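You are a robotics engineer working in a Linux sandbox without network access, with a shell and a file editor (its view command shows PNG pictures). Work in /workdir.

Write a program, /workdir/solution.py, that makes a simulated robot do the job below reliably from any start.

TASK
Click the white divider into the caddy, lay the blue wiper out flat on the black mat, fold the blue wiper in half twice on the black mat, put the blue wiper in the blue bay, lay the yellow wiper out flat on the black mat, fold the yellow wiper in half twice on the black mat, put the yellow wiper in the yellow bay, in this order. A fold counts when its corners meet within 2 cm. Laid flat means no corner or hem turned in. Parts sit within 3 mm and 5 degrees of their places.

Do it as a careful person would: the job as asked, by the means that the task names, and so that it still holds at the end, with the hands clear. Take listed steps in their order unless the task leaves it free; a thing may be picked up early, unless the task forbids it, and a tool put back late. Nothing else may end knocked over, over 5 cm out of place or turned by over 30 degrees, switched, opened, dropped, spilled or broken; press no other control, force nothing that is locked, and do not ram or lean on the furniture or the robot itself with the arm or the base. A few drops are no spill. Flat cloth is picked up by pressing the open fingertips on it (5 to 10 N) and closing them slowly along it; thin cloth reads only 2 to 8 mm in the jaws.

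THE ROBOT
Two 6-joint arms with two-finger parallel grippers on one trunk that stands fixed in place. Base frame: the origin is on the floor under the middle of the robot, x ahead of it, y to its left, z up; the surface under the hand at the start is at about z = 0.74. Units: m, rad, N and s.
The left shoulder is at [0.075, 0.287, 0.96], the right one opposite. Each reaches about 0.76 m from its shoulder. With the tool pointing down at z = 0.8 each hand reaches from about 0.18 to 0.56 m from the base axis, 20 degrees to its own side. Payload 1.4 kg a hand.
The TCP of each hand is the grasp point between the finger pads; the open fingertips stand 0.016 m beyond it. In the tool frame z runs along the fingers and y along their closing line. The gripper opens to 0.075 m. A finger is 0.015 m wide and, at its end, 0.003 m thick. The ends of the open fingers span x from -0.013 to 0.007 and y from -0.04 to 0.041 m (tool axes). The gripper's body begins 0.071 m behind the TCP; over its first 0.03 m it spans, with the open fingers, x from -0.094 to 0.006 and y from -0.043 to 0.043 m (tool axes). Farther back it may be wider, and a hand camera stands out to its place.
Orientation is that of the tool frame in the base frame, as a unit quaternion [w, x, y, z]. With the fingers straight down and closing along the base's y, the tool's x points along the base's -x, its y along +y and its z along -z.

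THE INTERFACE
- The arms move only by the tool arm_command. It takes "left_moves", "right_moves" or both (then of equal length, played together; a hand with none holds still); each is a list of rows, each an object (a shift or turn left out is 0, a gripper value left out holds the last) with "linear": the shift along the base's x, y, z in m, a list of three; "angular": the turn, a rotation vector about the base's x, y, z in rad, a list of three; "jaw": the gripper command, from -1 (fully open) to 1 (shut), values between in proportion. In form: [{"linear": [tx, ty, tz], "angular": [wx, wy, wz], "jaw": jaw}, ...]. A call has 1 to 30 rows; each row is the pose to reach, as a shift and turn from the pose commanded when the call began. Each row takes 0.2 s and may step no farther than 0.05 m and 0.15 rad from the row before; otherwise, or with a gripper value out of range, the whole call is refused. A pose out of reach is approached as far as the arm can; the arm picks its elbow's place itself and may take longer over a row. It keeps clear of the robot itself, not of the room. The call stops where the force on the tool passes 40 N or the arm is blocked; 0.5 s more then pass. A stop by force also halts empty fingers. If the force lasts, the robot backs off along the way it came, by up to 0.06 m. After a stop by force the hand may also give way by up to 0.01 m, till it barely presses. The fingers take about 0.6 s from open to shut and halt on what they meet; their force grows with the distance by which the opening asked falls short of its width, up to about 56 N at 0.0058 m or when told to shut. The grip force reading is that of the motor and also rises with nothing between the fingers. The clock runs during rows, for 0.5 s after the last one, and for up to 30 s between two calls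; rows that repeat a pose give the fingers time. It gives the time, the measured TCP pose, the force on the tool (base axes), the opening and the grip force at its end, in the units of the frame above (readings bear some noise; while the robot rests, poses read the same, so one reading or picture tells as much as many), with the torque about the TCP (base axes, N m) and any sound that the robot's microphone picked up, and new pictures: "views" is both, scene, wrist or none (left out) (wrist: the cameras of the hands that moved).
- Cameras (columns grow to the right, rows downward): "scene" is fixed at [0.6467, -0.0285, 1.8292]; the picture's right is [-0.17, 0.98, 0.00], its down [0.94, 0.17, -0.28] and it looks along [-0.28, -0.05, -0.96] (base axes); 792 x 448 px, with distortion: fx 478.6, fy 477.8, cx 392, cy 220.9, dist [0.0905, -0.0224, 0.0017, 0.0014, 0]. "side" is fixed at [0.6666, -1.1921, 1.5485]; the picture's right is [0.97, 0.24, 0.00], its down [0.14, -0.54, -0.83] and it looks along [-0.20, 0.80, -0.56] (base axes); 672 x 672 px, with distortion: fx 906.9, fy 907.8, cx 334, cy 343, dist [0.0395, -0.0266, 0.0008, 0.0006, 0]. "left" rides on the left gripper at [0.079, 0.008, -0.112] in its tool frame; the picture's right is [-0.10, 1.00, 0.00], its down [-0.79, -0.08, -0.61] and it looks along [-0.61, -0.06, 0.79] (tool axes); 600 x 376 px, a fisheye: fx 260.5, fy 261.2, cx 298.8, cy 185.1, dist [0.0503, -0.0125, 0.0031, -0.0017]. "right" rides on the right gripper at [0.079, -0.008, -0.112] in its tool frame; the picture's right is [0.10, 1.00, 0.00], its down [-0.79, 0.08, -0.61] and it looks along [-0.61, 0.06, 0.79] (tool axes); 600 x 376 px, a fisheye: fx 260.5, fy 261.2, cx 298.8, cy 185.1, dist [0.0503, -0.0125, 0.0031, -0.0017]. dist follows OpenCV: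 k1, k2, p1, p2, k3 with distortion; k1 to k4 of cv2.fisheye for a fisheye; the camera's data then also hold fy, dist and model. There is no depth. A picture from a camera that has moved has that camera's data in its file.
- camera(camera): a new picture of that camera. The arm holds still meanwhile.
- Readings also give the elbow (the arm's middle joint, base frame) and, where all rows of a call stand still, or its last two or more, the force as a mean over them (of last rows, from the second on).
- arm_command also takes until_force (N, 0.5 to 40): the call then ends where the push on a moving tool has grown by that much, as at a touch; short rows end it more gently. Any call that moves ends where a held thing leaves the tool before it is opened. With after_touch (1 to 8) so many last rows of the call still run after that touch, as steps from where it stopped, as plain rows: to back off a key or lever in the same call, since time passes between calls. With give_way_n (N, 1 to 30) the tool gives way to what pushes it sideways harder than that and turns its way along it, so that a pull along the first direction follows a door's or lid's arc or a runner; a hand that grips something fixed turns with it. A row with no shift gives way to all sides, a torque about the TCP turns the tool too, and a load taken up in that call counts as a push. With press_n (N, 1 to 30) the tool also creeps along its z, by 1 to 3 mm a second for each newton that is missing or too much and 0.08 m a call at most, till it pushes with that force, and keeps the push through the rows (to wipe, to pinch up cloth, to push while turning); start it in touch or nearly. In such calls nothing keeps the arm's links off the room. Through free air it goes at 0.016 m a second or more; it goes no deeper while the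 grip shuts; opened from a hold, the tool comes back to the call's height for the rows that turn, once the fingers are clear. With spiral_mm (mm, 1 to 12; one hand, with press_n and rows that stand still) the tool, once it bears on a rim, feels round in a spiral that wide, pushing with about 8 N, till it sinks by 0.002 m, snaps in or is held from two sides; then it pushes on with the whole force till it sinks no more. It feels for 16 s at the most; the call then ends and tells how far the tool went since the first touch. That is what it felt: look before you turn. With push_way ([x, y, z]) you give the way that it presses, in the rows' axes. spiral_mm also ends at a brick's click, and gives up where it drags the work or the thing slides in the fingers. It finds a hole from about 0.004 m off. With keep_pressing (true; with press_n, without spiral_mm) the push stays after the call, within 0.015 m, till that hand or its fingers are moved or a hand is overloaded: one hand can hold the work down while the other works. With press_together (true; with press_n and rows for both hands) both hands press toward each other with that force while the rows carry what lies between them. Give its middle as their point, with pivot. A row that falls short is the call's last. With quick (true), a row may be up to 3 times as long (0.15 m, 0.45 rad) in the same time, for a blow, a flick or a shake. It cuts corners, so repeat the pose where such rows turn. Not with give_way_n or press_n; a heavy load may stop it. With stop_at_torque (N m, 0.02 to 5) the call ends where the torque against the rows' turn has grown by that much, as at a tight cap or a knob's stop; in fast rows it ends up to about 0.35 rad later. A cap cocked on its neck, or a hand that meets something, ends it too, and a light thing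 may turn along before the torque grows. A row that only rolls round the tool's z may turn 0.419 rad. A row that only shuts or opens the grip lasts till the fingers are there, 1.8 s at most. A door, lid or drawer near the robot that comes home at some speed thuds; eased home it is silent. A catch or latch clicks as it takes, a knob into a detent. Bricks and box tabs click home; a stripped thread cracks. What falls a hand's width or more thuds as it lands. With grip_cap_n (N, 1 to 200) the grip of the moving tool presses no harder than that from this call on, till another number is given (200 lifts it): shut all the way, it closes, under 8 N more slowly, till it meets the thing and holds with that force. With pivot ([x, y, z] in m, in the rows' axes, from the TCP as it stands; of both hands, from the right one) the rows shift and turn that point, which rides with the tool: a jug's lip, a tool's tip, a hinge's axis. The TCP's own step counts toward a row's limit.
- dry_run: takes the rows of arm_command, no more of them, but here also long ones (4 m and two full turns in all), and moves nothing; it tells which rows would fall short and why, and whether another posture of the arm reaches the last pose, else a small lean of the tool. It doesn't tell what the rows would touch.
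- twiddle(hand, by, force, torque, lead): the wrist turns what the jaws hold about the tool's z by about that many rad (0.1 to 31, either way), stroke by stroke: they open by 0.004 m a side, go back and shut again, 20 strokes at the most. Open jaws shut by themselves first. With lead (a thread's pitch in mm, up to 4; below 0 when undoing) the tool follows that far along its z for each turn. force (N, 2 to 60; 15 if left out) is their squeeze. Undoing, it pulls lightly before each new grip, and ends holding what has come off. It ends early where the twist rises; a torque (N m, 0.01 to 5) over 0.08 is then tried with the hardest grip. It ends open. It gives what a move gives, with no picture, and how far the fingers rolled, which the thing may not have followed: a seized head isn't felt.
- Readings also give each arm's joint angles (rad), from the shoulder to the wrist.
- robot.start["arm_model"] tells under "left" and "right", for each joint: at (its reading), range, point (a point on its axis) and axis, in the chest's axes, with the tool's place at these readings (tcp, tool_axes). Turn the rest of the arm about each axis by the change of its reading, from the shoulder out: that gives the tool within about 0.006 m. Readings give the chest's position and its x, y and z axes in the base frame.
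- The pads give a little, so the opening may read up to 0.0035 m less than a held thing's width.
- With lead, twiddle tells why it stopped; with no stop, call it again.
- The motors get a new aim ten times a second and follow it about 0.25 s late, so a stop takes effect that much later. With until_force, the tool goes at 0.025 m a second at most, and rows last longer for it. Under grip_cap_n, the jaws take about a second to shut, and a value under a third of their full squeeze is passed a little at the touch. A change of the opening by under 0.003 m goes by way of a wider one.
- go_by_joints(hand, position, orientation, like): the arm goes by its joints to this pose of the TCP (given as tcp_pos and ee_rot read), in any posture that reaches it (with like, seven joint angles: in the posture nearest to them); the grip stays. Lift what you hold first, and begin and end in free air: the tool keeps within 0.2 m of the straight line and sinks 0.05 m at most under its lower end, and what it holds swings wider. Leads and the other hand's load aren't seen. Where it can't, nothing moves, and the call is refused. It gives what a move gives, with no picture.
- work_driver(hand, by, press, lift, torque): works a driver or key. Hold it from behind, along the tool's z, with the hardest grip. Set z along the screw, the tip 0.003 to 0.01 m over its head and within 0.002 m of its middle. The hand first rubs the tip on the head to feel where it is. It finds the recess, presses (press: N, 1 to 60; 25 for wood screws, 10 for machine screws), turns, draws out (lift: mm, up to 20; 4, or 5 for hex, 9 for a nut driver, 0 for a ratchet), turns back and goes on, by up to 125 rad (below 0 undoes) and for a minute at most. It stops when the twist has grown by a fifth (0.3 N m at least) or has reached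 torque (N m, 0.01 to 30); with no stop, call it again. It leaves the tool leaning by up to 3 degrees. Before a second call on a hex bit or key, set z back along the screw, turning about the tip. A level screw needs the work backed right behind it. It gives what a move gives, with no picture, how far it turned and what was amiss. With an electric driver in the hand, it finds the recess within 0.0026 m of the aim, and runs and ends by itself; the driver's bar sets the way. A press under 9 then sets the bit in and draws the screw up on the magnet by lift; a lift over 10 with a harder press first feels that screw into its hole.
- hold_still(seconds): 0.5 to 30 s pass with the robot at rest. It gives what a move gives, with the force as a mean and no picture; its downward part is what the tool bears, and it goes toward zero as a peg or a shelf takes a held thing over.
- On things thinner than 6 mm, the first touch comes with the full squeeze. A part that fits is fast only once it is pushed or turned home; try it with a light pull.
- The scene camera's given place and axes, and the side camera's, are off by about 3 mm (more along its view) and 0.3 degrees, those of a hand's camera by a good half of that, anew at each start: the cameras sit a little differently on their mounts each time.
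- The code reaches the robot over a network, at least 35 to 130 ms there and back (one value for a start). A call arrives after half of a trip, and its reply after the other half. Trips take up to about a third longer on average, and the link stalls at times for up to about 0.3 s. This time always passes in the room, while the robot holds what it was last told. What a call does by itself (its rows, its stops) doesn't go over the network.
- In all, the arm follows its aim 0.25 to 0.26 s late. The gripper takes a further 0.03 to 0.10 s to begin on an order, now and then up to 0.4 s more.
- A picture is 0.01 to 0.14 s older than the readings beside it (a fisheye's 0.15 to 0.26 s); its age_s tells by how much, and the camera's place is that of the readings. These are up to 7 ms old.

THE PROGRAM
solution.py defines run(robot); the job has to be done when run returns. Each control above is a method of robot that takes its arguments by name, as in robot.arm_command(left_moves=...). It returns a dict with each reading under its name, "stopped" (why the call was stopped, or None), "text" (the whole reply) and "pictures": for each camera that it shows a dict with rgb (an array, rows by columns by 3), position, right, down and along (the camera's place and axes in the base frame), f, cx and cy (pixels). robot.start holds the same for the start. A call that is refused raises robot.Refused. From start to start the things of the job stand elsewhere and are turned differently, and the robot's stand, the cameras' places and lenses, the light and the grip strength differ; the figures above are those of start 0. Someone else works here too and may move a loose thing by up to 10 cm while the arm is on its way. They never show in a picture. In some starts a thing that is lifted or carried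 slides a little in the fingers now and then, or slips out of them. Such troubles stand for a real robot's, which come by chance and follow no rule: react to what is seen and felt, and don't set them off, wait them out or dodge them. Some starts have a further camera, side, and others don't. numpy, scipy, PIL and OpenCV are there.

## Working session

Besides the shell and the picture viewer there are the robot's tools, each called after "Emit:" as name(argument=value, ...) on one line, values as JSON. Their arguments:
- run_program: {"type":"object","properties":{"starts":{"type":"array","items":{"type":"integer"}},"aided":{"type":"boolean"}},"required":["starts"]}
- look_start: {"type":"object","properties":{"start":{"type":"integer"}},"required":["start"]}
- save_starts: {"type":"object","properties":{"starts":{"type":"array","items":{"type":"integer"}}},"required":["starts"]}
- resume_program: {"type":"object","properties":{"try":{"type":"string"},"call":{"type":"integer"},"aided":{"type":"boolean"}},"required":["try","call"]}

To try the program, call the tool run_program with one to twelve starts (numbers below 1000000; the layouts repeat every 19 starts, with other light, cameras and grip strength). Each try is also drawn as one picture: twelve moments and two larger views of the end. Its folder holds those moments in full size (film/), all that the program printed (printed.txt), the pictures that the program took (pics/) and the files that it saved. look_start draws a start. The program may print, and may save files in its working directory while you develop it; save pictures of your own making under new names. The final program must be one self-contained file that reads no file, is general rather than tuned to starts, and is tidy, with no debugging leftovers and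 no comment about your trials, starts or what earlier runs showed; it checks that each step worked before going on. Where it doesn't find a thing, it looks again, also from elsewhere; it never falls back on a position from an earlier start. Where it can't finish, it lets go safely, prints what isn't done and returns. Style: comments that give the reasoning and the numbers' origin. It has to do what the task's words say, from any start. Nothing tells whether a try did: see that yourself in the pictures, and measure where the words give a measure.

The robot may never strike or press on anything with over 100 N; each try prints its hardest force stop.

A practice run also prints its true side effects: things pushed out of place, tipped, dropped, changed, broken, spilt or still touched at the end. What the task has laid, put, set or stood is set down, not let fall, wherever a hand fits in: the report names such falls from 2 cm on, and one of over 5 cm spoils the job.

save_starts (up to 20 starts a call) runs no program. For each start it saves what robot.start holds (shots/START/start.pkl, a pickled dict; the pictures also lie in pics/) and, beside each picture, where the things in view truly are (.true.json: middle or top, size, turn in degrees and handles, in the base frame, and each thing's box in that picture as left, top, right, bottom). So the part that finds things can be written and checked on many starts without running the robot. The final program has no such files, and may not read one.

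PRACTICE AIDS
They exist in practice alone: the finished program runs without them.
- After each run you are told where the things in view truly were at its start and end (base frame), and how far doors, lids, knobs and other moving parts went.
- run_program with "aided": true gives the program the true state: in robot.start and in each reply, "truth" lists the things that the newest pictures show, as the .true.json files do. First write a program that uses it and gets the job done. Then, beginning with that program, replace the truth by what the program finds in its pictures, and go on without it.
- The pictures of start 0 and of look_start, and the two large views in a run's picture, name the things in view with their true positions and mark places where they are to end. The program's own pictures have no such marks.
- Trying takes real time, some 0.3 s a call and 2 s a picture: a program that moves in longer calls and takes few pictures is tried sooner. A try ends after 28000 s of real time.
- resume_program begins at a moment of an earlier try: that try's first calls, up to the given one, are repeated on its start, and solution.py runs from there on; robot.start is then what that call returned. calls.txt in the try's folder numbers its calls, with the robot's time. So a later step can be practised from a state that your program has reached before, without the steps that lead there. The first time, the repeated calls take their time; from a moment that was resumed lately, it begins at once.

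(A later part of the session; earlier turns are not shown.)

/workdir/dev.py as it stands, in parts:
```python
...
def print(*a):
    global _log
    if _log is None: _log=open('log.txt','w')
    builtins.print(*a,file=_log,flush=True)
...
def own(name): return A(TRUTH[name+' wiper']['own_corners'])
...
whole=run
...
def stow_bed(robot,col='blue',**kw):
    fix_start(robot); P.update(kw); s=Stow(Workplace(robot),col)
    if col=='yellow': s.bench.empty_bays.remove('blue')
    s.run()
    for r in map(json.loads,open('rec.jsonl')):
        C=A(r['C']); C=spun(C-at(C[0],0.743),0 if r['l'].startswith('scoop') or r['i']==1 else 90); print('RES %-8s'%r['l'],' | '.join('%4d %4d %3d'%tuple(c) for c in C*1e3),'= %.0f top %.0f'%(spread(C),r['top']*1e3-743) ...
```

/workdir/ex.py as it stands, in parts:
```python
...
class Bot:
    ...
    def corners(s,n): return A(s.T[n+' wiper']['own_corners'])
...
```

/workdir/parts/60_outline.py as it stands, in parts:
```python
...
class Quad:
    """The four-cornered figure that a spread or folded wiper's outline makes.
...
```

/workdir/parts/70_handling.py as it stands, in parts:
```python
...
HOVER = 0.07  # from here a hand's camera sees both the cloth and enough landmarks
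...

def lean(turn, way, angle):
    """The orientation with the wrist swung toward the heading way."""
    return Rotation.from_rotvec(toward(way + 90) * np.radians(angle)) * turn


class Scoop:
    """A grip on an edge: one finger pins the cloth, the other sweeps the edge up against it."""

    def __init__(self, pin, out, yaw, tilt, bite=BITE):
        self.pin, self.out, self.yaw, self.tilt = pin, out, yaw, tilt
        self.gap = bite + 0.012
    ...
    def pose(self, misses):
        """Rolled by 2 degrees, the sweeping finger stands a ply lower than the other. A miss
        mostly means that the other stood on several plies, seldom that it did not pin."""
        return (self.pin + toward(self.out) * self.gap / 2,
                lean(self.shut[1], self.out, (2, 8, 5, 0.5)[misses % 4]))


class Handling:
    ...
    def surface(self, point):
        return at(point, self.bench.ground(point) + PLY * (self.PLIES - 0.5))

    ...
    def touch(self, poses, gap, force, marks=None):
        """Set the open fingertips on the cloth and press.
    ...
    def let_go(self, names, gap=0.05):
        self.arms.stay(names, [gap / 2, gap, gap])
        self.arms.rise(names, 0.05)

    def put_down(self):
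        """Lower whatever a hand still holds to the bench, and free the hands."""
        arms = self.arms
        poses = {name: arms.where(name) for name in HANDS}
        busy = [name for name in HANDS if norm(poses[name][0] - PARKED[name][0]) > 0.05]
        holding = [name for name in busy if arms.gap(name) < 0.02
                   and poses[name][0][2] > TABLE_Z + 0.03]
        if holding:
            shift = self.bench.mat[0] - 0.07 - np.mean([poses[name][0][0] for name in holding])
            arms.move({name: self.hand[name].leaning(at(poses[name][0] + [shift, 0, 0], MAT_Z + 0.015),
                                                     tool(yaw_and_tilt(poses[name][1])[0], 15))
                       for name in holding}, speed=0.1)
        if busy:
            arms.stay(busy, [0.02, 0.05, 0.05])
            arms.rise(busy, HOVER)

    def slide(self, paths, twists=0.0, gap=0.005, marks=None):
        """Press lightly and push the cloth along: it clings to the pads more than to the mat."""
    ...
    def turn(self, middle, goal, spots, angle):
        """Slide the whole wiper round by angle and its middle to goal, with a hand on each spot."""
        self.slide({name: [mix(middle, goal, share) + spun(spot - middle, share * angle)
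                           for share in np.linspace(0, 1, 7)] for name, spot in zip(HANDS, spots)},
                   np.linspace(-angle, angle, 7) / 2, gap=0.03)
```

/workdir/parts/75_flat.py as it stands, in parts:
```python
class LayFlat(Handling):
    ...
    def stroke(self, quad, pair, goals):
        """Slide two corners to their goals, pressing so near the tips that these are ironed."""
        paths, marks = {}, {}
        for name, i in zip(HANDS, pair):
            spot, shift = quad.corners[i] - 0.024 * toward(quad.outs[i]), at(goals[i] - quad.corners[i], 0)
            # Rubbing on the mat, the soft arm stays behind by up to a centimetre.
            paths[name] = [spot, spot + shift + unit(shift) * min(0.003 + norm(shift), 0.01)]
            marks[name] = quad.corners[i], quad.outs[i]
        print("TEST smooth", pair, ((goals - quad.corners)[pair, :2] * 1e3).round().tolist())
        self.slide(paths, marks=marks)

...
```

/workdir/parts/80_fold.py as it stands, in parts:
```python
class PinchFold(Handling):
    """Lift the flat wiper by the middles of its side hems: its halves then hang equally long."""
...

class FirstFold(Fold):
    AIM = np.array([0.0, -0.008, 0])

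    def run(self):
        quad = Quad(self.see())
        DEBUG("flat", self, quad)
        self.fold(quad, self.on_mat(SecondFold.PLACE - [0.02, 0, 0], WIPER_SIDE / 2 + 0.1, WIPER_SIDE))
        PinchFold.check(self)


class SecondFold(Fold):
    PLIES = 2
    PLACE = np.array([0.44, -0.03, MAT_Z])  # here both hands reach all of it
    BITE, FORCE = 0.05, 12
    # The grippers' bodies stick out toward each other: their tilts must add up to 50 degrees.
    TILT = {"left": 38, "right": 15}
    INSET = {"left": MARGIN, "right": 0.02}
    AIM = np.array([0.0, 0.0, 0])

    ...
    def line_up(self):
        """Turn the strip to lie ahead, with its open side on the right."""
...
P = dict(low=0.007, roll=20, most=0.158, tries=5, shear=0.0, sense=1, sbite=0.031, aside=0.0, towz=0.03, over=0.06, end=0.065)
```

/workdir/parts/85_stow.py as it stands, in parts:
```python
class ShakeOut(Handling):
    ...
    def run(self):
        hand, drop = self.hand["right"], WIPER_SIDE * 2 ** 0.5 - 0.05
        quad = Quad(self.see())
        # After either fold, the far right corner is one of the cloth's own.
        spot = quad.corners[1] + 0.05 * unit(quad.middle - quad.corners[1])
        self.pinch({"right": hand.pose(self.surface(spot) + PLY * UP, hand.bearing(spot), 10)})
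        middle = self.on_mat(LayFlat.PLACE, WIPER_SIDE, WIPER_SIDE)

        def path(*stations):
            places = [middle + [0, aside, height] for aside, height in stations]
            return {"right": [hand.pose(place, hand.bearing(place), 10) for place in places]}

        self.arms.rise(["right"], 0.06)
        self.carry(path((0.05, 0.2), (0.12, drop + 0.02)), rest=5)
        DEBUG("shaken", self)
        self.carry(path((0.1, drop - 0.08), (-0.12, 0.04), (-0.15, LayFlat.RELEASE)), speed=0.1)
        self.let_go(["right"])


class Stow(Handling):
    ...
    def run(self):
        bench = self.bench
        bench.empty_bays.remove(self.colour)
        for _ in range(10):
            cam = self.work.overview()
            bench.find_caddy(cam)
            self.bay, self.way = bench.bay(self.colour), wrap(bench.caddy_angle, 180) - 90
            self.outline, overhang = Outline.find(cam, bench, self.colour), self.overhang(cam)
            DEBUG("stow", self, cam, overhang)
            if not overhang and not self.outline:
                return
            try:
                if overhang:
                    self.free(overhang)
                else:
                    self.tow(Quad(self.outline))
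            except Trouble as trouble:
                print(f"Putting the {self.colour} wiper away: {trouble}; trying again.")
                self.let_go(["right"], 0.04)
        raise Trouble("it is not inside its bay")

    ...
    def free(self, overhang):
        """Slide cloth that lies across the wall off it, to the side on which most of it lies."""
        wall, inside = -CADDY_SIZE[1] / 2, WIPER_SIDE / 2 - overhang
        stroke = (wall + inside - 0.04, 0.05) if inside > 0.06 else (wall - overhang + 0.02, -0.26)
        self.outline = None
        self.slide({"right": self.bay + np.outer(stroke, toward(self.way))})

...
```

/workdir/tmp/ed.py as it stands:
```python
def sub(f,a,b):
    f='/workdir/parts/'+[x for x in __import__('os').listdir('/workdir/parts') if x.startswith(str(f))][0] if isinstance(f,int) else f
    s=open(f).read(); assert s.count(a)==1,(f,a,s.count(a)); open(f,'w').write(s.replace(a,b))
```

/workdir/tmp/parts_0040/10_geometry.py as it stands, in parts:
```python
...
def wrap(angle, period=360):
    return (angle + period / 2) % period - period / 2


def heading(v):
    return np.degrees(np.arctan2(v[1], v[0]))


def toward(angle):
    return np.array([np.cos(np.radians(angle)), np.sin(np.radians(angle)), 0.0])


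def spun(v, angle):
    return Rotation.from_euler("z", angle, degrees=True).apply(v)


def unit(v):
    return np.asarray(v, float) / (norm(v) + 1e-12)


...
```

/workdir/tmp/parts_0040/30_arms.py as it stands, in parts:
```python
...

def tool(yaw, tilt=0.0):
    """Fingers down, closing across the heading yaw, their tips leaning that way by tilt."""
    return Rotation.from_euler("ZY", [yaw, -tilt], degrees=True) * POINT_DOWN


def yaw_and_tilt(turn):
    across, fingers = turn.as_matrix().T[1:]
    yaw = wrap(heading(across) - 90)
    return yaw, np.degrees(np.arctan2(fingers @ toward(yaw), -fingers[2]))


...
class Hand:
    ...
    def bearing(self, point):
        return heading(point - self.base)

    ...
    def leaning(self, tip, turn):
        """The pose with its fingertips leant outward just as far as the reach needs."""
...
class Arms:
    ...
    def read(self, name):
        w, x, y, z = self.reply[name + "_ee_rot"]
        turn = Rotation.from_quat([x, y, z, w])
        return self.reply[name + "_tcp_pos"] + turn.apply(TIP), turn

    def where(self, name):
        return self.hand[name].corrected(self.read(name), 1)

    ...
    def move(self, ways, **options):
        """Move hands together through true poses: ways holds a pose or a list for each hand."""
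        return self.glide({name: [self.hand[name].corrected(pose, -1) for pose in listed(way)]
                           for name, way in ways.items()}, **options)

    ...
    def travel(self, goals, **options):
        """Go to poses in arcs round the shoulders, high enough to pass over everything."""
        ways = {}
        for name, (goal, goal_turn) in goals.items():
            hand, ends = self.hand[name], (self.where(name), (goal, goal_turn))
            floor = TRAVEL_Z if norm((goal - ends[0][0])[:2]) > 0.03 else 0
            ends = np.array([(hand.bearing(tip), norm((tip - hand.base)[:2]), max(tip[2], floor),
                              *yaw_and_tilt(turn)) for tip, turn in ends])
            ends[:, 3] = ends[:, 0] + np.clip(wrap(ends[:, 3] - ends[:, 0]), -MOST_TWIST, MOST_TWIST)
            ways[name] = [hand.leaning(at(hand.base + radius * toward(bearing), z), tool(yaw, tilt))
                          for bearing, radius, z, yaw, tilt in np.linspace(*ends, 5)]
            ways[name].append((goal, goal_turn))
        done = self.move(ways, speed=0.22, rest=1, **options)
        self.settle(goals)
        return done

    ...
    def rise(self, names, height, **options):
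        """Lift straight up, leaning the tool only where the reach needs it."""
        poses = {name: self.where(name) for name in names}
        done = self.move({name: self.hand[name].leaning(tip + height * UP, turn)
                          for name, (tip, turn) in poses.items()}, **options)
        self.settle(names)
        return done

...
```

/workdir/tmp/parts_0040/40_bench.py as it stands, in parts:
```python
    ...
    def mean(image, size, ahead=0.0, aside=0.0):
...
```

```bash
cd /workdir && cat > tmp/e1.py <<'EOF'
from ed import sub
sub(85,'''                else:
                    self.tow(Quad(self.outline))''','''                elif self.line_up(Quad(self.outline)):
                    self.tow(Quad(self.outline))''')
sub(85,'''                self.let_go(["right"], 0.04)
        raise''','''                self.put_down()
        raise''')
sub(85,'''    def tow(self, quad):
        hand, way = self.hand["right"], toward(self.way)
        self.crease += wrap(quad.angle - self.crease, 90)
''','''    def line_up(self, quad):
        """Whether it lies before its bay with the crease ahead. If not, it is slid there."""
        self.crease += wrap(quad.angle - self.crease, 90)
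        way = toward(self.way)
        place = self.bay - way * max((self.bay[1] + 0.05) / way[1], 0.3)
        place[0] = np.clip(place[0], 0.33, 0.5)  # as far as both hands can bring it
        angle = wrap(heading(self.bay - 0.1 * way - place) - self.crease)
        print("TEST stage", round(angle), quad.middle - place)
        if abs(angle) < 15 and norm(quad.middle - place) < 0.04:
            return True
        spots = quad.middle + np.outer([0.065, -0.065], toward(90 - angle / 2))
        self.turn(quad.middle, place, spots, angle)
        self.crease += angle
        return False

    def tow(self, quad):
        hand, way = self.hand["right"], toward(self.way)
''')
sub(85,'''pin + 0.06 * toward((self.crease + self.way) / 2 - 20), gate - 0.05 * way, gate])''','''pin + reach * toward(self.crease), gate - reach * way, gate])''')
sub(85,'''        gate = bay - 0.17 * way
''','''        gate = bay - 0.15 * way
        reach = norm(gate - pin) / 3
''')
sub(85,'FirstFold(work','PinchFold(work')
EOF
cd tmp && python3 e1.py && cd .. && cat solution.py
```

```text
import sys; sys.path.insert(0,'/workdir')
from dev import *
@guard
def run(robot): stow_bed(robot)
```

Emit:
resume_program(try="202_start104", call=106, aided=true)

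```text
start 104: the program ran to its end; ended at 487 s after 41 calls; force stops 0; side effects: none; picture: runs/211_start104/film.png
truly, at the start (base frame, m): white divider middle [0.377, -0.279, 0.771], turned -4.0 degrees; blue wiper middle [0.295, 0.271, 0.76], its own corners [[0.241, 0.359, 0.741], [0.261, 0.258, 0.741], [0.294, 0.175, 0.741], [0.361, 0.342, 0.743]], 31% lying open; black mat top [0.42, -0.04, 0.743], turned -90.0 degrees; blue bay top [0.306, -0.41, 0.744], turned -90.0 degrees; yellow wiper middle [0.573, 0.25, 0.757], its own corners [[0.564, 0.323, 0.741], [0.629, 0.239, 0.741], [0.614, 0.137, 0.744], [0.459, 0.299, 0.741]], 35% lying open; yellow bay top [0.494, -0.41, 0.744], turned -90.0 degrees; wiper caddy middle [0.4, -0.41, 0.758], turned -90.0 degrees
truly, at the end (base frame, m): white divider middle [0.4, -0.41, 0.775], turned -90.0 degrees; blue wiper middle [0.397, -0.037, 0.748], its own corners [[0.347, -0.111, 0.748], [0.326, -0.106, 0.745], [0.322, -0.103, 0.746], [0.333, -0.082, 0.753]], 27% lying open; black mat top [0.42, -0.04, 0.743], turned -90.0 degrees; blue bay top [0.306, -0.41, 0.744], turned -90.0 degrees; yellow wiper middle [0.573, 0.25, 0.757], its own corners [[0.564, 0.323, 0.741], [0.629, 0.239, 0.741], [0.614, 0.137, 0.744], [0.459, 0.299, 0.741]], 35% lying open; yellow bay top [0.494, -0.41, 0.744], turned -90.0 degrees; wiper caddy middle [0.4, -0.41, 0.758], turned -90.0 degrees
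EXC
```

Emit:
resume_program(try="194_start2", call=122, aided=true)

```text
start 2: the program ran to its end; ended at 548 s after 41 calls; force stops 1, the hardest at 43 N; side effects: none; picture: runs/212_start2/film.png
truly, at the start (base frame, m): white divider middle [0.424, -0.333, 0.771], turned 2.0 degrees; blue wiper middle [0.321, 0.248, 0.762], its own corners [[0.276, 0.338, 0.741], [0.282, 0.236, 0.741], [0.331, 0.142, 0.741], [0.39, 0.315, 0.743]], 30% lying open; black mat top [0.47, -0.09, 0.743], turned -90.0 degrees; blue bay top [0.356, -0.46, 0.744], turned -90.0 degrees; yellow wiper middle [0.576, 0.195, 0.758], its own corners [[0.566, 0.26, 0.741], [0.625, 0.181, 0.741], [0.621, 0.081, 0.744], [0.458, 0.233, 0.741]], 33% lying open; yellow bay top [0.544, -0.46, 0.744], turned -90.0 degrees; wiper caddy middle [0.45, -0.46, 0.758], turned -90.0 degrees
truly, at the end (base frame, m): white divider middle [0.45, -0.46, 0.775], turned -90.0 degrees; blue wiper middle [0.372, -0.029, 0.75], its own corners [[0.303, -0.084, 0.744], [0.313, -0.091, 0.744], [0.301, -0.09, 0.745], [0.325, -0.108, 0.746]], 26% lying open; black mat top [0.47, -0.09, 0.743], turned -90.0 degrees; blue bay top [0.356, -0.46, 0.744], turned -90.0 degrees; yellow wiper middle [0.576, 0.195, 0.758], its own corners [[0.566, 0.26, 0.741], [0.625, 0.181, 0.741], [0.621, 0.081, 0.744], [0.458, 0.233, 0.741]], 33% lying open; yellow bay top [0.544, -0.46, 0.744], turned -90.0 degrees; wiper caddy middle [0.45, -0.46, 0.758], turned -90.0 degrees
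EXC
```

```bash
cd /workdir && ./res 211 212; python3 an.py runs 211,212 . 260
```

```text
211_start104
         ~^^^^^^^^^^^^
    raise Trouble("it is not inside its bay")
dev.Trouble: it is not inside its bay
212_start2
         ~^^^^^^^^^^^^
    raise Trouble("it is not inside its bay")
dev.Trouble: it is not inside its bay
01:10:43
01:10:43
```

View /workdir/tmp/a.png

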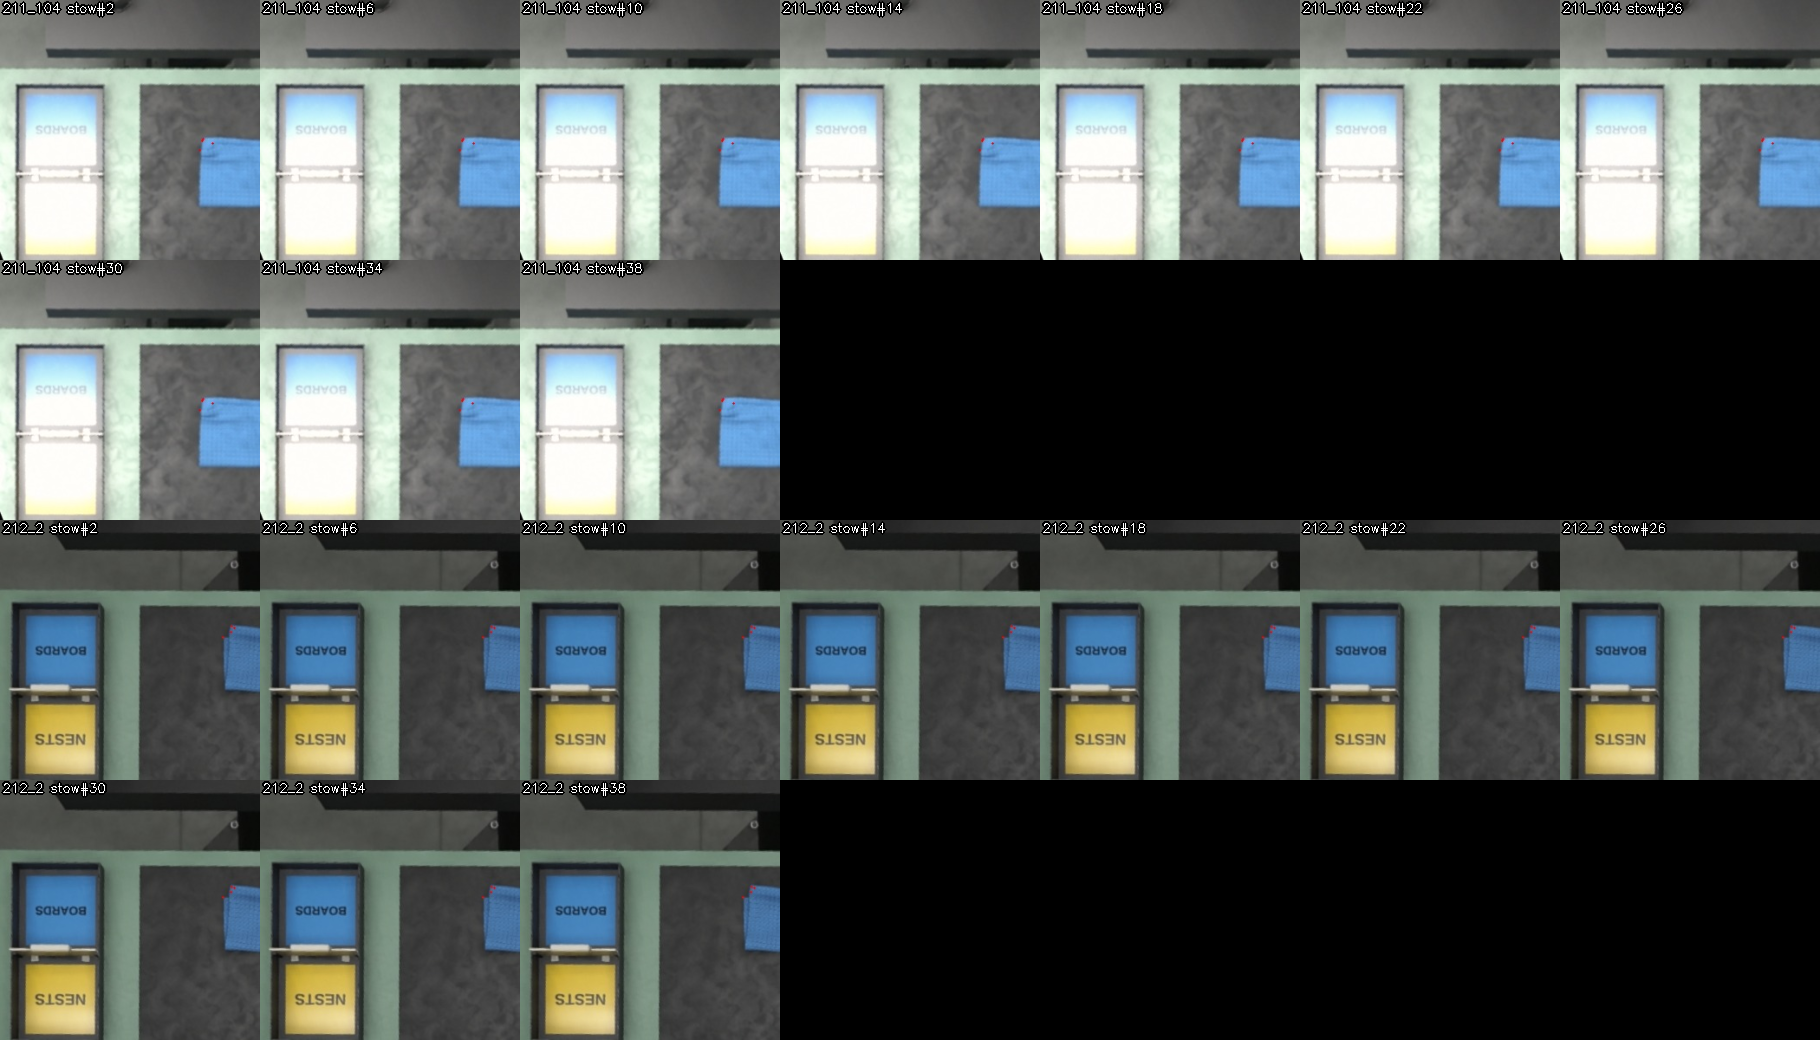

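```bash
cd /workdir && head -24 runs/211*/log.txt | cut -c1-260; grep -n -B3 -A3 'force' runs/212*/log.txt | head -20 | cut -c1-260
```

```text
REC 1 stow
TEST stage -94 [0.0626 0.0113 0.0015]
#3 n/slide/touch/travel/glide t313(+16.7) | l [0.3461, 0.0247, 0.84] F[-3.0, 2.9, 1.3] gap 30.1 g0 | r [0.4378, -0.1016, 0.8394] F[-3.5, -2.9, 0.1] gap 30.2 g0
      >> left hand out of reach, approached as far as the arm can: row 25 (row 25: the arm would meet the other arm; short by 0.021 m and 0.035 rad)
      >> right hand out of reach, approached as far as the arm can: row 25 (row 25: the arm would meet the other arm; short by 0.011 m and 0.035 rad)
Putting the blue wiper away: a hand could not get there; trying again.
#4 stow_bed/put_down/stay t315(+1.5) | l [0.3416, 0.0309, 0.8403] F[-1.69, 2.34, 0.82] gap 49.8 g0 | r [0.44, -0.1066, 0.839] F[0.93, -2.37, -0.74] gap 50.1 g0
#5 ow_bed/put_down/rise/glide t316(+1.2) | l [0.3408, 0.0334, 0.9091] F[-1.9, 2.9, -1.5] gap 50.0 g0 | r [0.4403, -0.1081, 0.9072] F[-0.2, -0.7, -1.3] gap 50.1 g0
#6 overview/park/travel/glide t322(+6.4) | l [0.1098, 0.5645, 0.9463] F[0.17, 1.14, 0.2] gap 50.0 g0 | r [0.108, -0.5639, 0.9475] F[-0.11, -0.11, 0.24] gap 50.2 g0
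REC 2 stow
TEST stage -94 [0.0625 0.0111 0.0015]
#7 n/slide/touch/travel/glide t332(+10.2) | l [0.3452, 0.0228, 0.8394] F[-3.8, 3.8, 2.0] gap 29.9 g0 | r [0.4399, -0.1021, 0.8376] F[-3.0, -3.5, -1.2] gap 30.0 g0
      >> left hand out of reach, approached as far as the arm can: row 25 (row 25: the arm would meet the other arm; short by 0.019 m and 0.017 rad)
      >> right hand out of reach, approached as far as the arm can: row 25 (row 25: the arm would meet the other arm; short by 0.011 m and 0.035 rad)
Putting the blue wiper away: a hand could not get there; trying again.
#8 stow_bed/put_down/stay t334(+1.4) | l [0.34, 0.0309, 0.84] F[-2.03, 3.04, 0.13] gap 49.9 g0 | r [0.4425, -0.1067, 0.8383] F[0.22, -3.19, -0.22] gap 50.2 g0
#9 ow_bed/put_down/rise/glide t335(+1.2) | l [0.3402, 0.0336, 0.91] F[-0.9, 1.9, -1.5] gap 50.3 g0 | r [0.443, -0.1082, 0.9082] F[1.1, -2.2, -1.3] gap 50.6 g0
#10 overview/park/travel/glide t341(+6.3) | l [0.1095, 0.564, 0.9467] F[-0.38, -1.33, -0.37] gap 50.4 g0 | r [0.1093, -0.5632, 0.9456] F[-0.36, -0.06, -0.24] gap 50.6 g0
REC 3 stow
TEST stage -94 [0.0625 0.011  0.0015]
#11 n/slide/touch/travel/glide t351(+9.6) | l [0.3457, 0.0256, 0.8401] F[-1.3, 2.0, -0.1] gap 30.4 g0 | r [0.4371, -0.1012, 0.8399] F[-5.1, -2.7, 1.3] gap 30.3 g0
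      >> left hand out of reach, approached as far as the arm can: row 25 (row 25: the arm would meet the other arm; short by 0.019 m and 0.017 rad)
      >> right hand out of reach, approached as far as the arm can: row 25 (row 25: the arm would meet the other arm; short by 0.011 m and 0.035 rad)
Putting the blue wiper away: a hand could not get there; trying again.
```

```bash
cd /workdir && grep -n -i 'stop' runs/212*/log.txt runs/194*/log.txt | head -5 | cut -c1-260; cat > tmp/e1.py <<'EOF'
from ed import sub
sub(70,'def slide(self, paths, twists=0.0, gap=0.005, marks=None):','def slide(self, paths, twists=0.0, gap=0.005, marks=None, toe_in=1.0):')
sub(70,'yaws = self.hand[name].bearing(np.mean(path, 0)) + twists','yaws = toe_in * self.hand[name].bearing(np.mean(path, 0)) + twists')
sub(70,'''np.linspace(-angle, angle, 7) / 2, gap=0.03)''','''np.linspace(-angle, angle, 7) / 2, gap=0.03,
                   toe_in=np.interp(norm(spots[0] - spots[1]), (0.13, 0.18), (0, 1)))''')
EOF
cd tmp && python3 e1.py && cd .. && sed -i 's/for _ in range(10):/for _ in range(P.get("stows",10)):/' parts/85_stow.py && cat > solution.py <<'EOF'
import sys; sys.path.insert(0,'/workdir')
from dev import *
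@guard
def run(robot): stow_bed(robot,stows=4)
EOF
```

```text
(no output)
```

Emit:
resume_program(try="202_start104", call=106, aided=true)

```text
start 104: the program ran to its end; ended at 364 s after 17 calls; force stops 0; side effects: none; picture: runs/213_start104/film.png
truly, at the start (base frame, m): white divider middle [0.377, -0.279, 0.771], turned -4.0 degrees; blue wiper middle [0.295, 0.271, 0.76], its own corners [[0.241, 0.359, 0.741], [0.261, 0.258, 0.741], [0.294, 0.175, 0.741], [0.361, 0.342, 0.743]], 31% lying open; black mat top [0.42, -0.04, 0.743], turned -90.0 degrees; blue bay top [0.306, -0.41, 0.744], turned -90.0 degrees; yellow wiper middle [0.573, 0.25, 0.757], its own corners [[0.564, 0.323, 0.741], [0.629, 0.239, 0.741], [0.614, 0.137, 0.744], [0.459, 0.299, 0.741]], 35% lying open; yellow bay top [0.494, -0.41, 0.744], turned -90.0 degrees; wiper caddy middle [0.4, -0.41, 0.758], turned -90.0 degrees
truly, at the end (base frame, m): white divider middle [0.4, -0.41, 0.775], turned -90.0 degrees; blue wiper middle [0.397, -0.037, 0.748], its own corners [[0.347, -0.111, 0.748], [0.326, -0.106, 0.745], [0.322, -0.103, 0.746], [0.333, -0.082, 0.753]], 27% lying open; black mat top [0.42, -0.04, 0.743], turned -90.0 degrees; blue bay top [0.306, -0.41, 0.744], turned -90.0 degrees; yellow wiper middle [0.573, 0.25, 0.757], its own corners [[0.564, 0.323, 0.741], [0.629, 0.239, 0.741], [0.614, 0.137, 0.744], [0.459, 0.299, 0.741]], 35% lying open; yellow bay top [0.494, -0.41, 0.744], turned -90.0 degrees; wiper caddy middle [0.4, -0.41, 0.758], turned -90.0 degrees
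EXC
```

Emit:
resume_program(try="194_start2", call=122, aided=true)

```text
start 2: the program ran to its end; ended at 429 s after 17 calls; force stops 0; side effects: none; picture: runs/214_start2/film.png
truly, at the start (base frame, m): white divider middle [0.424, -0.333, 0.771], turned 2.0 degrees; blue wiper middle [0.321, 0.248, 0.762], its own corners [[0.276, 0.338, 0.741], [0.282, 0.236, 0.741], [0.331, 0.142, 0.741], [0.39, 0.315, 0.743]], 30% lying open; black mat top [0.47, -0.09, 0.743], turned -90.0 degrees; blue bay top [0.356, -0.46, 0.744], turned -90.0 degrees; yellow wiper middle [0.576, 0.195, 0.758], its own corners [[0.566, 0.26, 0.741], [0.625, 0.181, 0.741], [0.621, 0.081, 0.744], [0.458, 0.233, 0.741]], 33% lying open; yellow bay top [0.544, -0.46, 0.744], turned -90.0 degrees; wiper caddy middle [0.45, -0.46, 0.758], turned -90.0 degrees
truly, at the end (base frame, m): white divider middle [0.45, -0.46, 0.775], turned -90.0 degrees; blue wiper middle [0.372, -0.029, 0.75], its own corners [[0.303, -0.084, 0.744], [0.313, -0.091, 0.744], [0.301, -0.09, 0.745], [0.325, -0.108, 0.746]], 26% lying open; black mat top [0.47, -0.09, 0.743], turned -90.0 degrees; blue bay top [0.356, -0.46, 0.744], turned -90.0 degrees; yellow wiper middle [0.576, 0.195, 0.758], its own corners [[0.566, 0.26, 0.741], [0.625, 0.181, 0.741], [0.621, 0.081, 0.744], [0.458, 0.233, 0.741]], 33% lying open; yellow bay top [0.544, -0.46, 0.744], turned -90.0 degrees; wiper caddy middle [0.45, -0.46, 0.758], turned -90.0 degrees
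EXC
```

```bash
cd /workdir && ./res 213 214; grep -h '>>\|TEST' runs/21[34]*/log.txt | cut -c1-150; python3 an.py runs 213,214 . 260
```

```text
213_start104
         ~^^^^^^^^^^^^
    raise Trouble("it is not inside its bay")
dev.Trouble: it is not inside its bay
214_start2
         ~^^^^^^^^^^^^
    raise Trouble("it is not inside its bay")
dev.Trouble: it is not inside its bay
01:13:36
TEST stage -94 [0.0626 0.0113 0.0015]
      >> stopped in row 21 (left hand): the arm was blocked (arm near the other arm); the commanded pose is now the measured one
TEST stage -94 [0.0625 0.0111 0.0015]
      >> stopped in row 22 (left hand): the arm was blocked (arm near the other arm); the commanded pose is now the measured one
TEST stage -94 [0.0625 0.011  0.0015]
      >> stopped in row 22 (left hand): the arm was blocked (arm near the other arm); the commanded pose is now the measured one
TEST stage -94 [0.0625 0.0111 0.0015]
      >> stopped in row 22 (left hand): the arm was blocked (arm near the other arm); the commanded pose is now the measured one
TEST stage -87 [0.0172 0.0239 0.0015]
      >> right hand out of reach, approached as far as the arm can: row 21 (row 21: the arm would meet the other arm; short by 0.009 m and 0.017 rad)
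      >> left hand out of reach, approached as far as the arm can: row 1 (row 1: the arm would meet the other arm; short by 0.014 m and 0.0 rad)
TEST stage -87 [0.0174 0.0239 0.0015]
      >> right hand out of reach, approached as far as the arm can: row 19 (row 19: the arm would meet the other arm; short by 0.007 m and 0.017 rad)
TEST stage -87 [0.0174 0.024  0.0015]
      >> stopped in row 21 (left hand): the arm was blocked (arm near the other arm); the commanded pose is now the measured one
TEST stage -87 [0.0175 0.0239 0.0015]
      >> stopped in row 20 (left hand): the arm was blocked (arm near the other arm); the commanded pose is now the measured one
01:13:36
```

View /workdir/tmp/a.png

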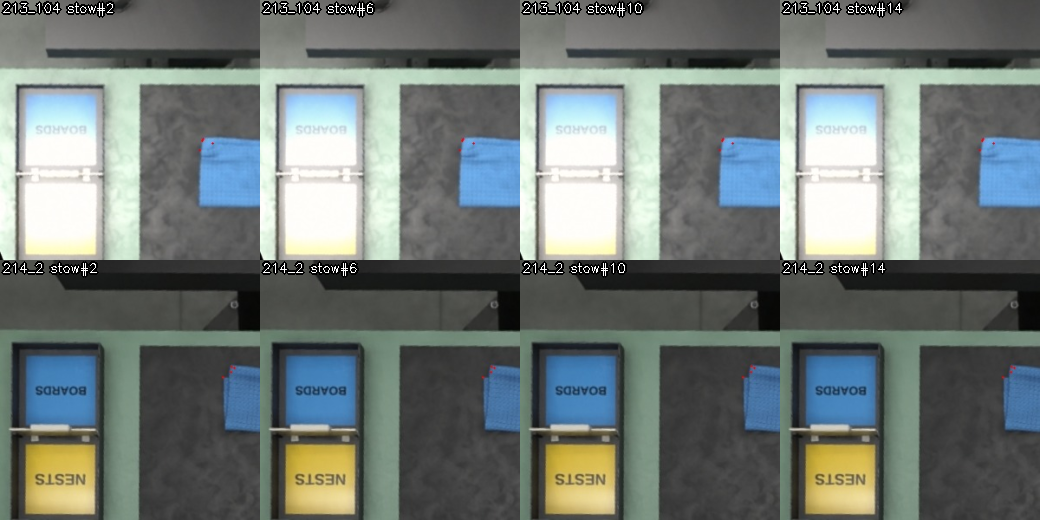

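```bash
cd /workdir && cat > tmp/e1.py <<'EOF'
import re
f='/workdir/parts/70_handling.py'; s=open(f).read()
s=s[:s.index('    def slide(self')]+'''    def slide(self, ways, marks=None):
        """Press lightly and push the cloth along: it clings to the pads more than to the mat."""
        self.touch({name: way[0] for name, way in ways.items()}, 0.005, 5, marks)
        sunk = {name: (self.arms.where(name)[0] - way[0][0]) * UP for name, way in ways.items()}
        self.arms.move({name: [(tip + sunk[name], turn) for tip, turn in way[1:]]
                        for name, way in ways.items()}, speed=0.05, press_n=3, rest=1)
        self.arms.rise(ways, HOVER)

    def along(self, name, path):
        """Poses for sliding along a path, with the hand as it points from its shoulder."""
        yaw = self.hand[name].bearing(np.mean(path, 0))
        return [self.hand[name].pose(self.surface(place), yaw, 10) for place in path]

    def turn(self, middle, goal, spots, angle):
        """Slide the whole wiper round by angle and its middle to goal, with a hand on each spot.

        The fingers turn with it. Side by side the wrists need 15 cm, so they lean apart.
        """
        self.slide({name: [self.hand[name].leaning(
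            self.surface(mix(middle, goal, share) + spun(spot - middle, share * angle)),
            lean(tool(yaw, 10), yaw + 90 * SIDE[name], 12))
            for share, yaw in np.linspace((0, -angle / 2), (1, angle / 2), 7)]
            for name, spot in zip(HANDS, spots)})


'''
open(f,'w').write(s)
from ed import sub
sub(75,'paths[name] = [spot, spot + shift + unit(shift) * min(0.003 + norm(shift), 0.01)]','paths[name] = self.along(name, [spot, spot + shift + unit(shift) * min(0.003 + norm(shift), 0.01)])')
sub(85,'self.slide({"right": self.bay + np.outer(stroke, toward(self.way))})','self.slide({"right": self.along("right", self.bay + np.outer(stroke, toward(self.way)))})')
EOF
cd tmp && python3 e1.py && cd .. && grep -n 'slide(' parts/*
```

```text
parts/70_handling.py:164:    def slide(self, ways, marks=None):
parts/70_handling.py:182:        self.slide({name: [self.hand[name].leaning(
parts/75_flat.py:103:        self.slide(paths, marks=marks)
parts/85_stow.py:69:        self.slide({"right": self.along("right", self.bay + np.outer(stroke, toward(self.way)))})
```

Emit:
resume_program(try="202_start104", call=106, aided=true)

```text
start 104: the program ran to its end; ended at 363 s after 25 calls; force stops 0; side effects: none; picture: runs/215_start104/film.png
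truly, at the start (base frame, m): white divider middle [0.377, -0.279, 0.771], turned -4.0 degrees; blue wiper middle [0.295, 0.271, 0.76], its own corners [[0.241, 0.359, 0.741], [0.261, 0.258, 0.741], [0.294, 0.175, 0.741], [0.361, 0.342, 0.743]], 31% lying open; black mat top [0.42, -0.04, 0.743], turned -90.0 degrees; blue bay top [0.306, -0.41, 0.744], turned -90.0 degrees; yellow wiper middle [0.573, 0.25, 0.757], its own corners [[0.564, 0.323, 0.741], [0.629, 0.239, 0.741], [0.614, 0.137, 0.744], [0.459, 0.299, 0.741]], 35% lying open; yellow bay top [0.494, -0.41, 0.744], turned -90.0 degrees; wiper caddy middle [0.4, -0.41, 0.758], turned -90.0 degrees
truly, at the end (base frame, m): white divider middle [0.4, -0.41, 0.775], turned -90.0 degrees; blue wiper middle [0.317, -0.419, 0.749], its own corners [[0.242, -0.367, 0.752], [0.256, -0.334, 0.749], [0.257, -0.342, 0.749], [0.276, -0.358, 0.757]], 28% lying open; black mat top [0.42, -0.04, 0.743], turned -90.0 degrees; blue bay top [0.306, -0.41, 0.744], turned -90.0 degrees; yellow wiper middle [0.573, 0.25, 0.757], its own corners [[0.564, 0.323, 0.741], [0.629, 0.239, 0.741], [0.614, 0.137, 0.744], [0.459, 0.299, 0.741]], 35% lying open; yellow bay top [0.494, -0.41, 0.744], turned -90.0 degrees; wiper caddy middle [0.4, -0.41, 0.758], turned -90.0 degrees; folded blue t-shirt middle [0.402, 0.851, 0.769], turned -89.0 degrees; folded blue t-shirt middle [0.41, 0.842, 0.749], turned -91.0 degrees
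```

Emit:
resume_program(try="194_start2", call=122, aided=true)

```text
start 2: the program ran to its end; ended at 425 s after 21 calls; force stops 0; side effects: none; picture: runs/216_start2/film.png
truly, at the start (base frame, m): white divider middle [0.424, -0.333, 0.771], turned 2.0 degrees; blue wiper middle [0.321, 0.248, 0.762], its own corners [[0.276, 0.338, 0.741], [0.282, 0.236, 0.741], [0.331, 0.142, 0.741], [0.39, 0.315, 0.743]], 30% lying open; black mat top [0.47, -0.09, 0.743], turned -90.0 degrees; blue bay top [0.356, -0.46, 0.744], turned -90.0 degrees; yellow wiper middle [0.576, 0.195, 0.758], its own corners [[0.566, 0.26, 0.741], [0.625, 0.181, 0.741], [0.621, 0.081, 0.744], [0.458, 0.233, 0.741]], 33% lying open; yellow bay top [0.544, -0.46, 0.744], turned -90.0 degrees; wiper caddy middle [0.45, -0.46, 0.758], turned -90.0 degrees
truly, at the end (base frame, m): white divider middle [0.45, -0.46, 0.775], turned -90.0 degrees; blue wiper middle [0.372, -0.029, 0.75], its own corners [[0.303, -0.084, 0.744], [0.313, -0.091, 0.744], [0.301, -0.09, 0.745], [0.325, -0.108, 0.746]], 26% lying open; black mat top [0.47, -0.09, 0.743], turned -90.0 degrees; blue bay top [0.356, -0.46, 0.744], turned -90.0 degrees; yellow wiper middle [0.576, 0.195, 0.758], its own corners [[0.566, 0.26, 0.741], [0.625, 0.181, 0.741], [0.621, 0.081, 0.744], [0.458, 0.233, 0.741]], 33% lying open; yellow bay top [0.544, -0.46, 0.744], turned -90.0 degrees; wiper caddy middle [0.45, -0.46, 0.758], turned -90.0 degrees
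EXC
```

```bash
cd /workdir && ./res 215 216; grep -h '>>\|TEST' runs/21[56]*/log.txt | cut -c1-150; python3 an.py runs 215,216 . 260
```

```text
215_start104
RES stow        0    0   5 |  -20    5   2 |  -24    8   3 |  -13   29  10 = 33 top 21
RES stow        0    0   5 |  -18    5   2 |  -22    8   2 |  -10   29  12 = 33 top 22
RES scoop_r     0    0   5 |    8   22   2 |   12   26   2 |   31   11  15 = 36 top 31
RES wall        0    0   4 |  -22   10   3 |  -23   15   3 |   -9   32  11 = 35 top 86
RES in          0    0   9 |  -32   13   6 |  -25   14   7 |   -9   32  14 = 36 top 39
RES stow        0    0   9 |  -32   14   6 |  -25   15   6 |   -9   33  14 = 36 top 22
216_start2
         ~^^^^^^^^^^^^
    raise Trouble("it is not inside its bay")
dev.Trouble: it is not inside its bay
01:18:17
TEST stage -94 [0.0626 0.0113 0.0015]
TEST still 0.0 0.0
TEST still 0.0 0.0
      >> left hand out of reach, approached as far as the arm can: row 2 (row 2: the arm would meet the other arm; short by 0.002 m and 0.087 rad)
      >> right hand out of reach, approached as far as the arm can: row 2 (row 2: the arm would meet the other arm; short by 0.001 m and 0.052 rad)
      >> left hand out of reach, approached as far as the arm can: row 1 (row 1: the arm would meet the other arm; short by 0.002 m and 0.087 rad)
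TEST stage 0 [0.0032 0.0088 0.0015]
TEST tow tilt 0.0
TEST still 0.0 0.0
TEST stage -87 [0.0172 0.0238 0.0015]
      >> right hand out of reach, approached as far as the arm can: row 21 (row 21: the arm would meet the other arm; short by 0.009 m and 0.017 rad)
      >> right hand out of reach, approached as far as the arm can: row 1 (row 1: the arm would meet the other arm; short by 0.013 m and 0.017 rad)
TEST stage -87 [0.0174 0.0239 0.0015]
      >> right hand out of reach, approached as far as the arm can: row 19 (row 19: the arm would meet the other arm; short by 0.009 m and 0.017 rad)
      >> right hand out of reach, approached as far as the arm can: row 1 (row 1: the arm would meet the other arm; short by 0.014 m and 0.017 rad)
TEST stage -87 [0.0174 0.0239 0.0015]
      >> right hand out of reach, approached as far as the arm can: row 19 (row 19: the arm would meet the other arm; short by 0.009 m and 0.017 rad)
      >> right hand out of reach, approached as far as the arm can: row 2 (row 2: the arm would meet the other arm; short by 0.011 m and 0.017 rad)
TEST stage -87 [0.0173 0.0239 0.0015]
      >> right hand out of reach, approached as far as the arm can: row 19 (row 19: the arm would meet the other arm; short by 0.009 m and 0.017 rad)
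      >> right hand out of reach, approached as far as the arm can: row 1 (row 1: the arm would meet the other arm; short by 0.011 m and 0.017 rad)
01:18:17
```

View /workdir/tmp/a.png

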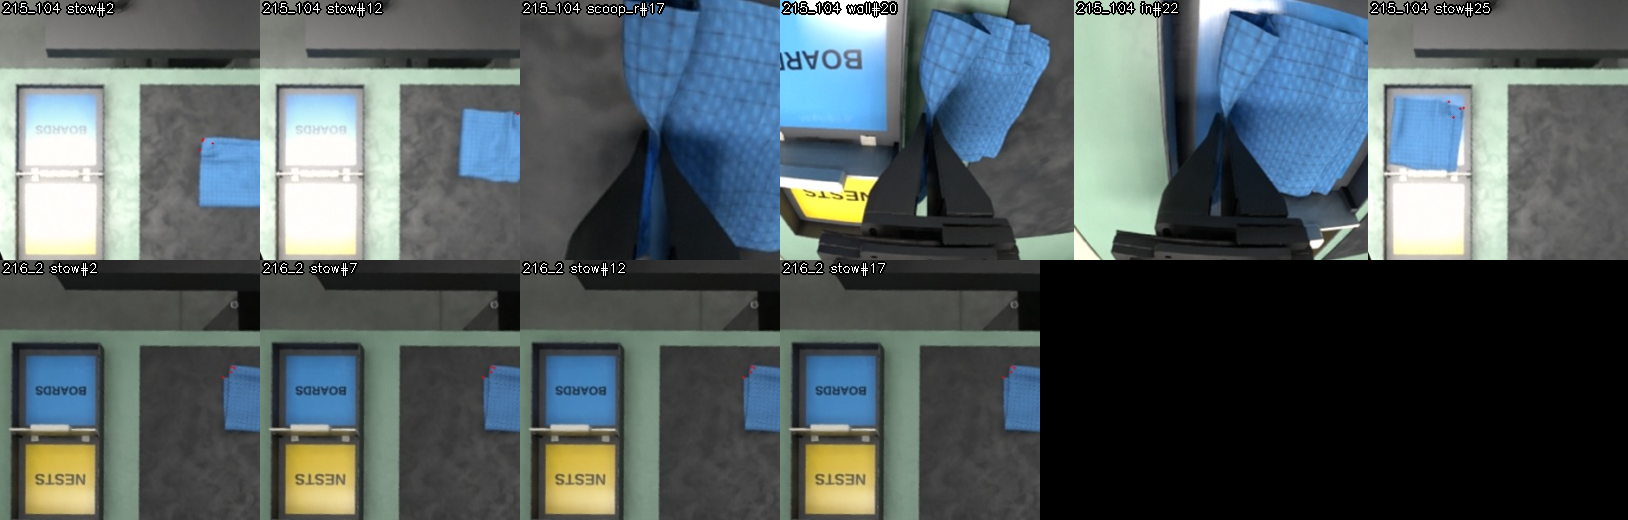

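```bash
cd /workdir && cat > tmp/e1.py <<'EOF'
from ed import sub
sub(30,'''def yaw_and_tilt(turn):
    across, fingers = turn.as_matrix().T[1:]
    yaw = wrap(heading(across) - 90)
    return yaw, np.degrees(np.arctan2(fingers @ toward(yaw), -fingers[2]))
''','''def lean(turn, way, angle):
    """The orientation with the wrist swung toward the heading way."""
    return Rotation.from_rotvec(toward(way + 90) * np.radians(angle)) * turn


def angles(turn):
    """The yaw, tilt and roll from which tool() makes this orientation."""
    yaw, roll, tilt = (turn * POINT_DOWN).as_euler("ZXY", degrees=True)
    return yaw, -tilt, -roll
''')
sub(30,'''def tool(yaw, tilt=0.0):
    """Fingers down, closing across the heading yaw, their tips leaning that way by tilt."""
    return Rotation.from_euler("ZY", [yaw, -tilt], degrees=True) * POINT_DOWN''','''def tool(yaw, tilt=0.0, roll=0.0):
    """Fingers down and closing across the heading yaw.

    Their tips lean that way by tilt, and the wrist to the left of it by roll.
    """
    return Rotation.from_euler("ZXY", [yaw, -roll, -tilt], degrees=True) * POINT_DOWN''')
sub(30,'*yaw_and_tilt(turn))','*angles(turn))')
sub(30,'''z), tool(yaw, tilt))
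                          for bearing, radius, z, yaw, tilt in''','''z), tool(*turn))
                          for bearing, radius, z, *turn in''')
sub(70,'''def lean(turn, way, angle):
    """The orientation with the wrist swung toward the heading way."""
    return Rotation.from_rotvec(toward(way + 90) * np.radians(angle)) * turn


''','')
sub(70,'yaw_and_tilt(','angles(')
sub(70,'lean(tool(yaw, 10), yaw + 90 * SIDE[name], 12))','tool(yaw, 10, 12 * SIDE[name]))')
sub(85,'''        # After either fold, the far right corner is one of the cloth's own.
        spot = quad.corners[1] + 0.05 * unit(quad.middle - quad.corners[1])''','''        # The cloth's own corners lie far right after the first fold, near right after the second.
        corner = quad.corners[int(self.outline.share > 0.38)]
        spot = corner + 0.05 * unit(quad.middle - corner)''')
f='/workdir/parts/80_fold.py'; s=open(f).read(); s=s[:s.index('class FirstFold')]+s[s.index('class SecondFold'):]; open(f,'w').write(s)
EOF
cd tmp && python3 e1.py && cd .. && grep -n 'yaw_and_tilt\|angles' parts/* && python3 -c "
from dev import *
import builtins
t=lean(tool(40,10),130,12); builtins.print(angles(t),(t*tool(40,10,12).inv()).magnitude(),angles(tool(-100,85)),angles(tool(120,100)))"
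cat > solution.py <<'EOF'
import sys; sys.path.insert(0,'/workdir')
from dev import *
@guard
def run(robot): P.update(most=0.2,tries=2,stows=5); whole(robot)
EOF
```

```text
parts/30_arms.py:32:def angles(turn):
parts/30_arms.py:248:                              *angles(turn)) for tip, turn in ends])
parts/40_bench.py:14:def seek(view, score, angles):
parts/40_bench.py:15:    """Place, heading and value of the best match of a pattern of rectangles.
parts/40_bench.py:30:    for angle in angles:
parts/50_divider.py:121:        self.level = tool(0, yaw_and_tilt(turn)[1])
parts/50_divider.py:136:        held, angle = self.held_foot(cam["hand"]), yaw_and_tilt(cam["hand"][1])[0]
parts/50_divider.py:185:        angle = yaw_and_tilt(self.arms.where("right")[1])[0]
parts/70_handling.py:153:                                                     tool(angles(poses[name][1])[0], 15))
(np.float64(39.99999999999996), np.float64(10.000000000000014), np.float64(11.999999999999991)) 1.1210126175528405e-16 (np.float64(-99.99999999999999), np.float64(85.0), np.float64(-1.2722218725854067e-14)) (np.float64(119.99999999999997), np.float64(100.0), np.float64(-0.0))
```

```bash
cd /workdir && sed -i 's/yaw_and_tilt(/tool_angles(/g; s/\([ *(]\)angles(/\1tool_angles(/g' parts/*.py && grep -n 'tool_angles' parts/* | wc -l
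```

```text
6
```

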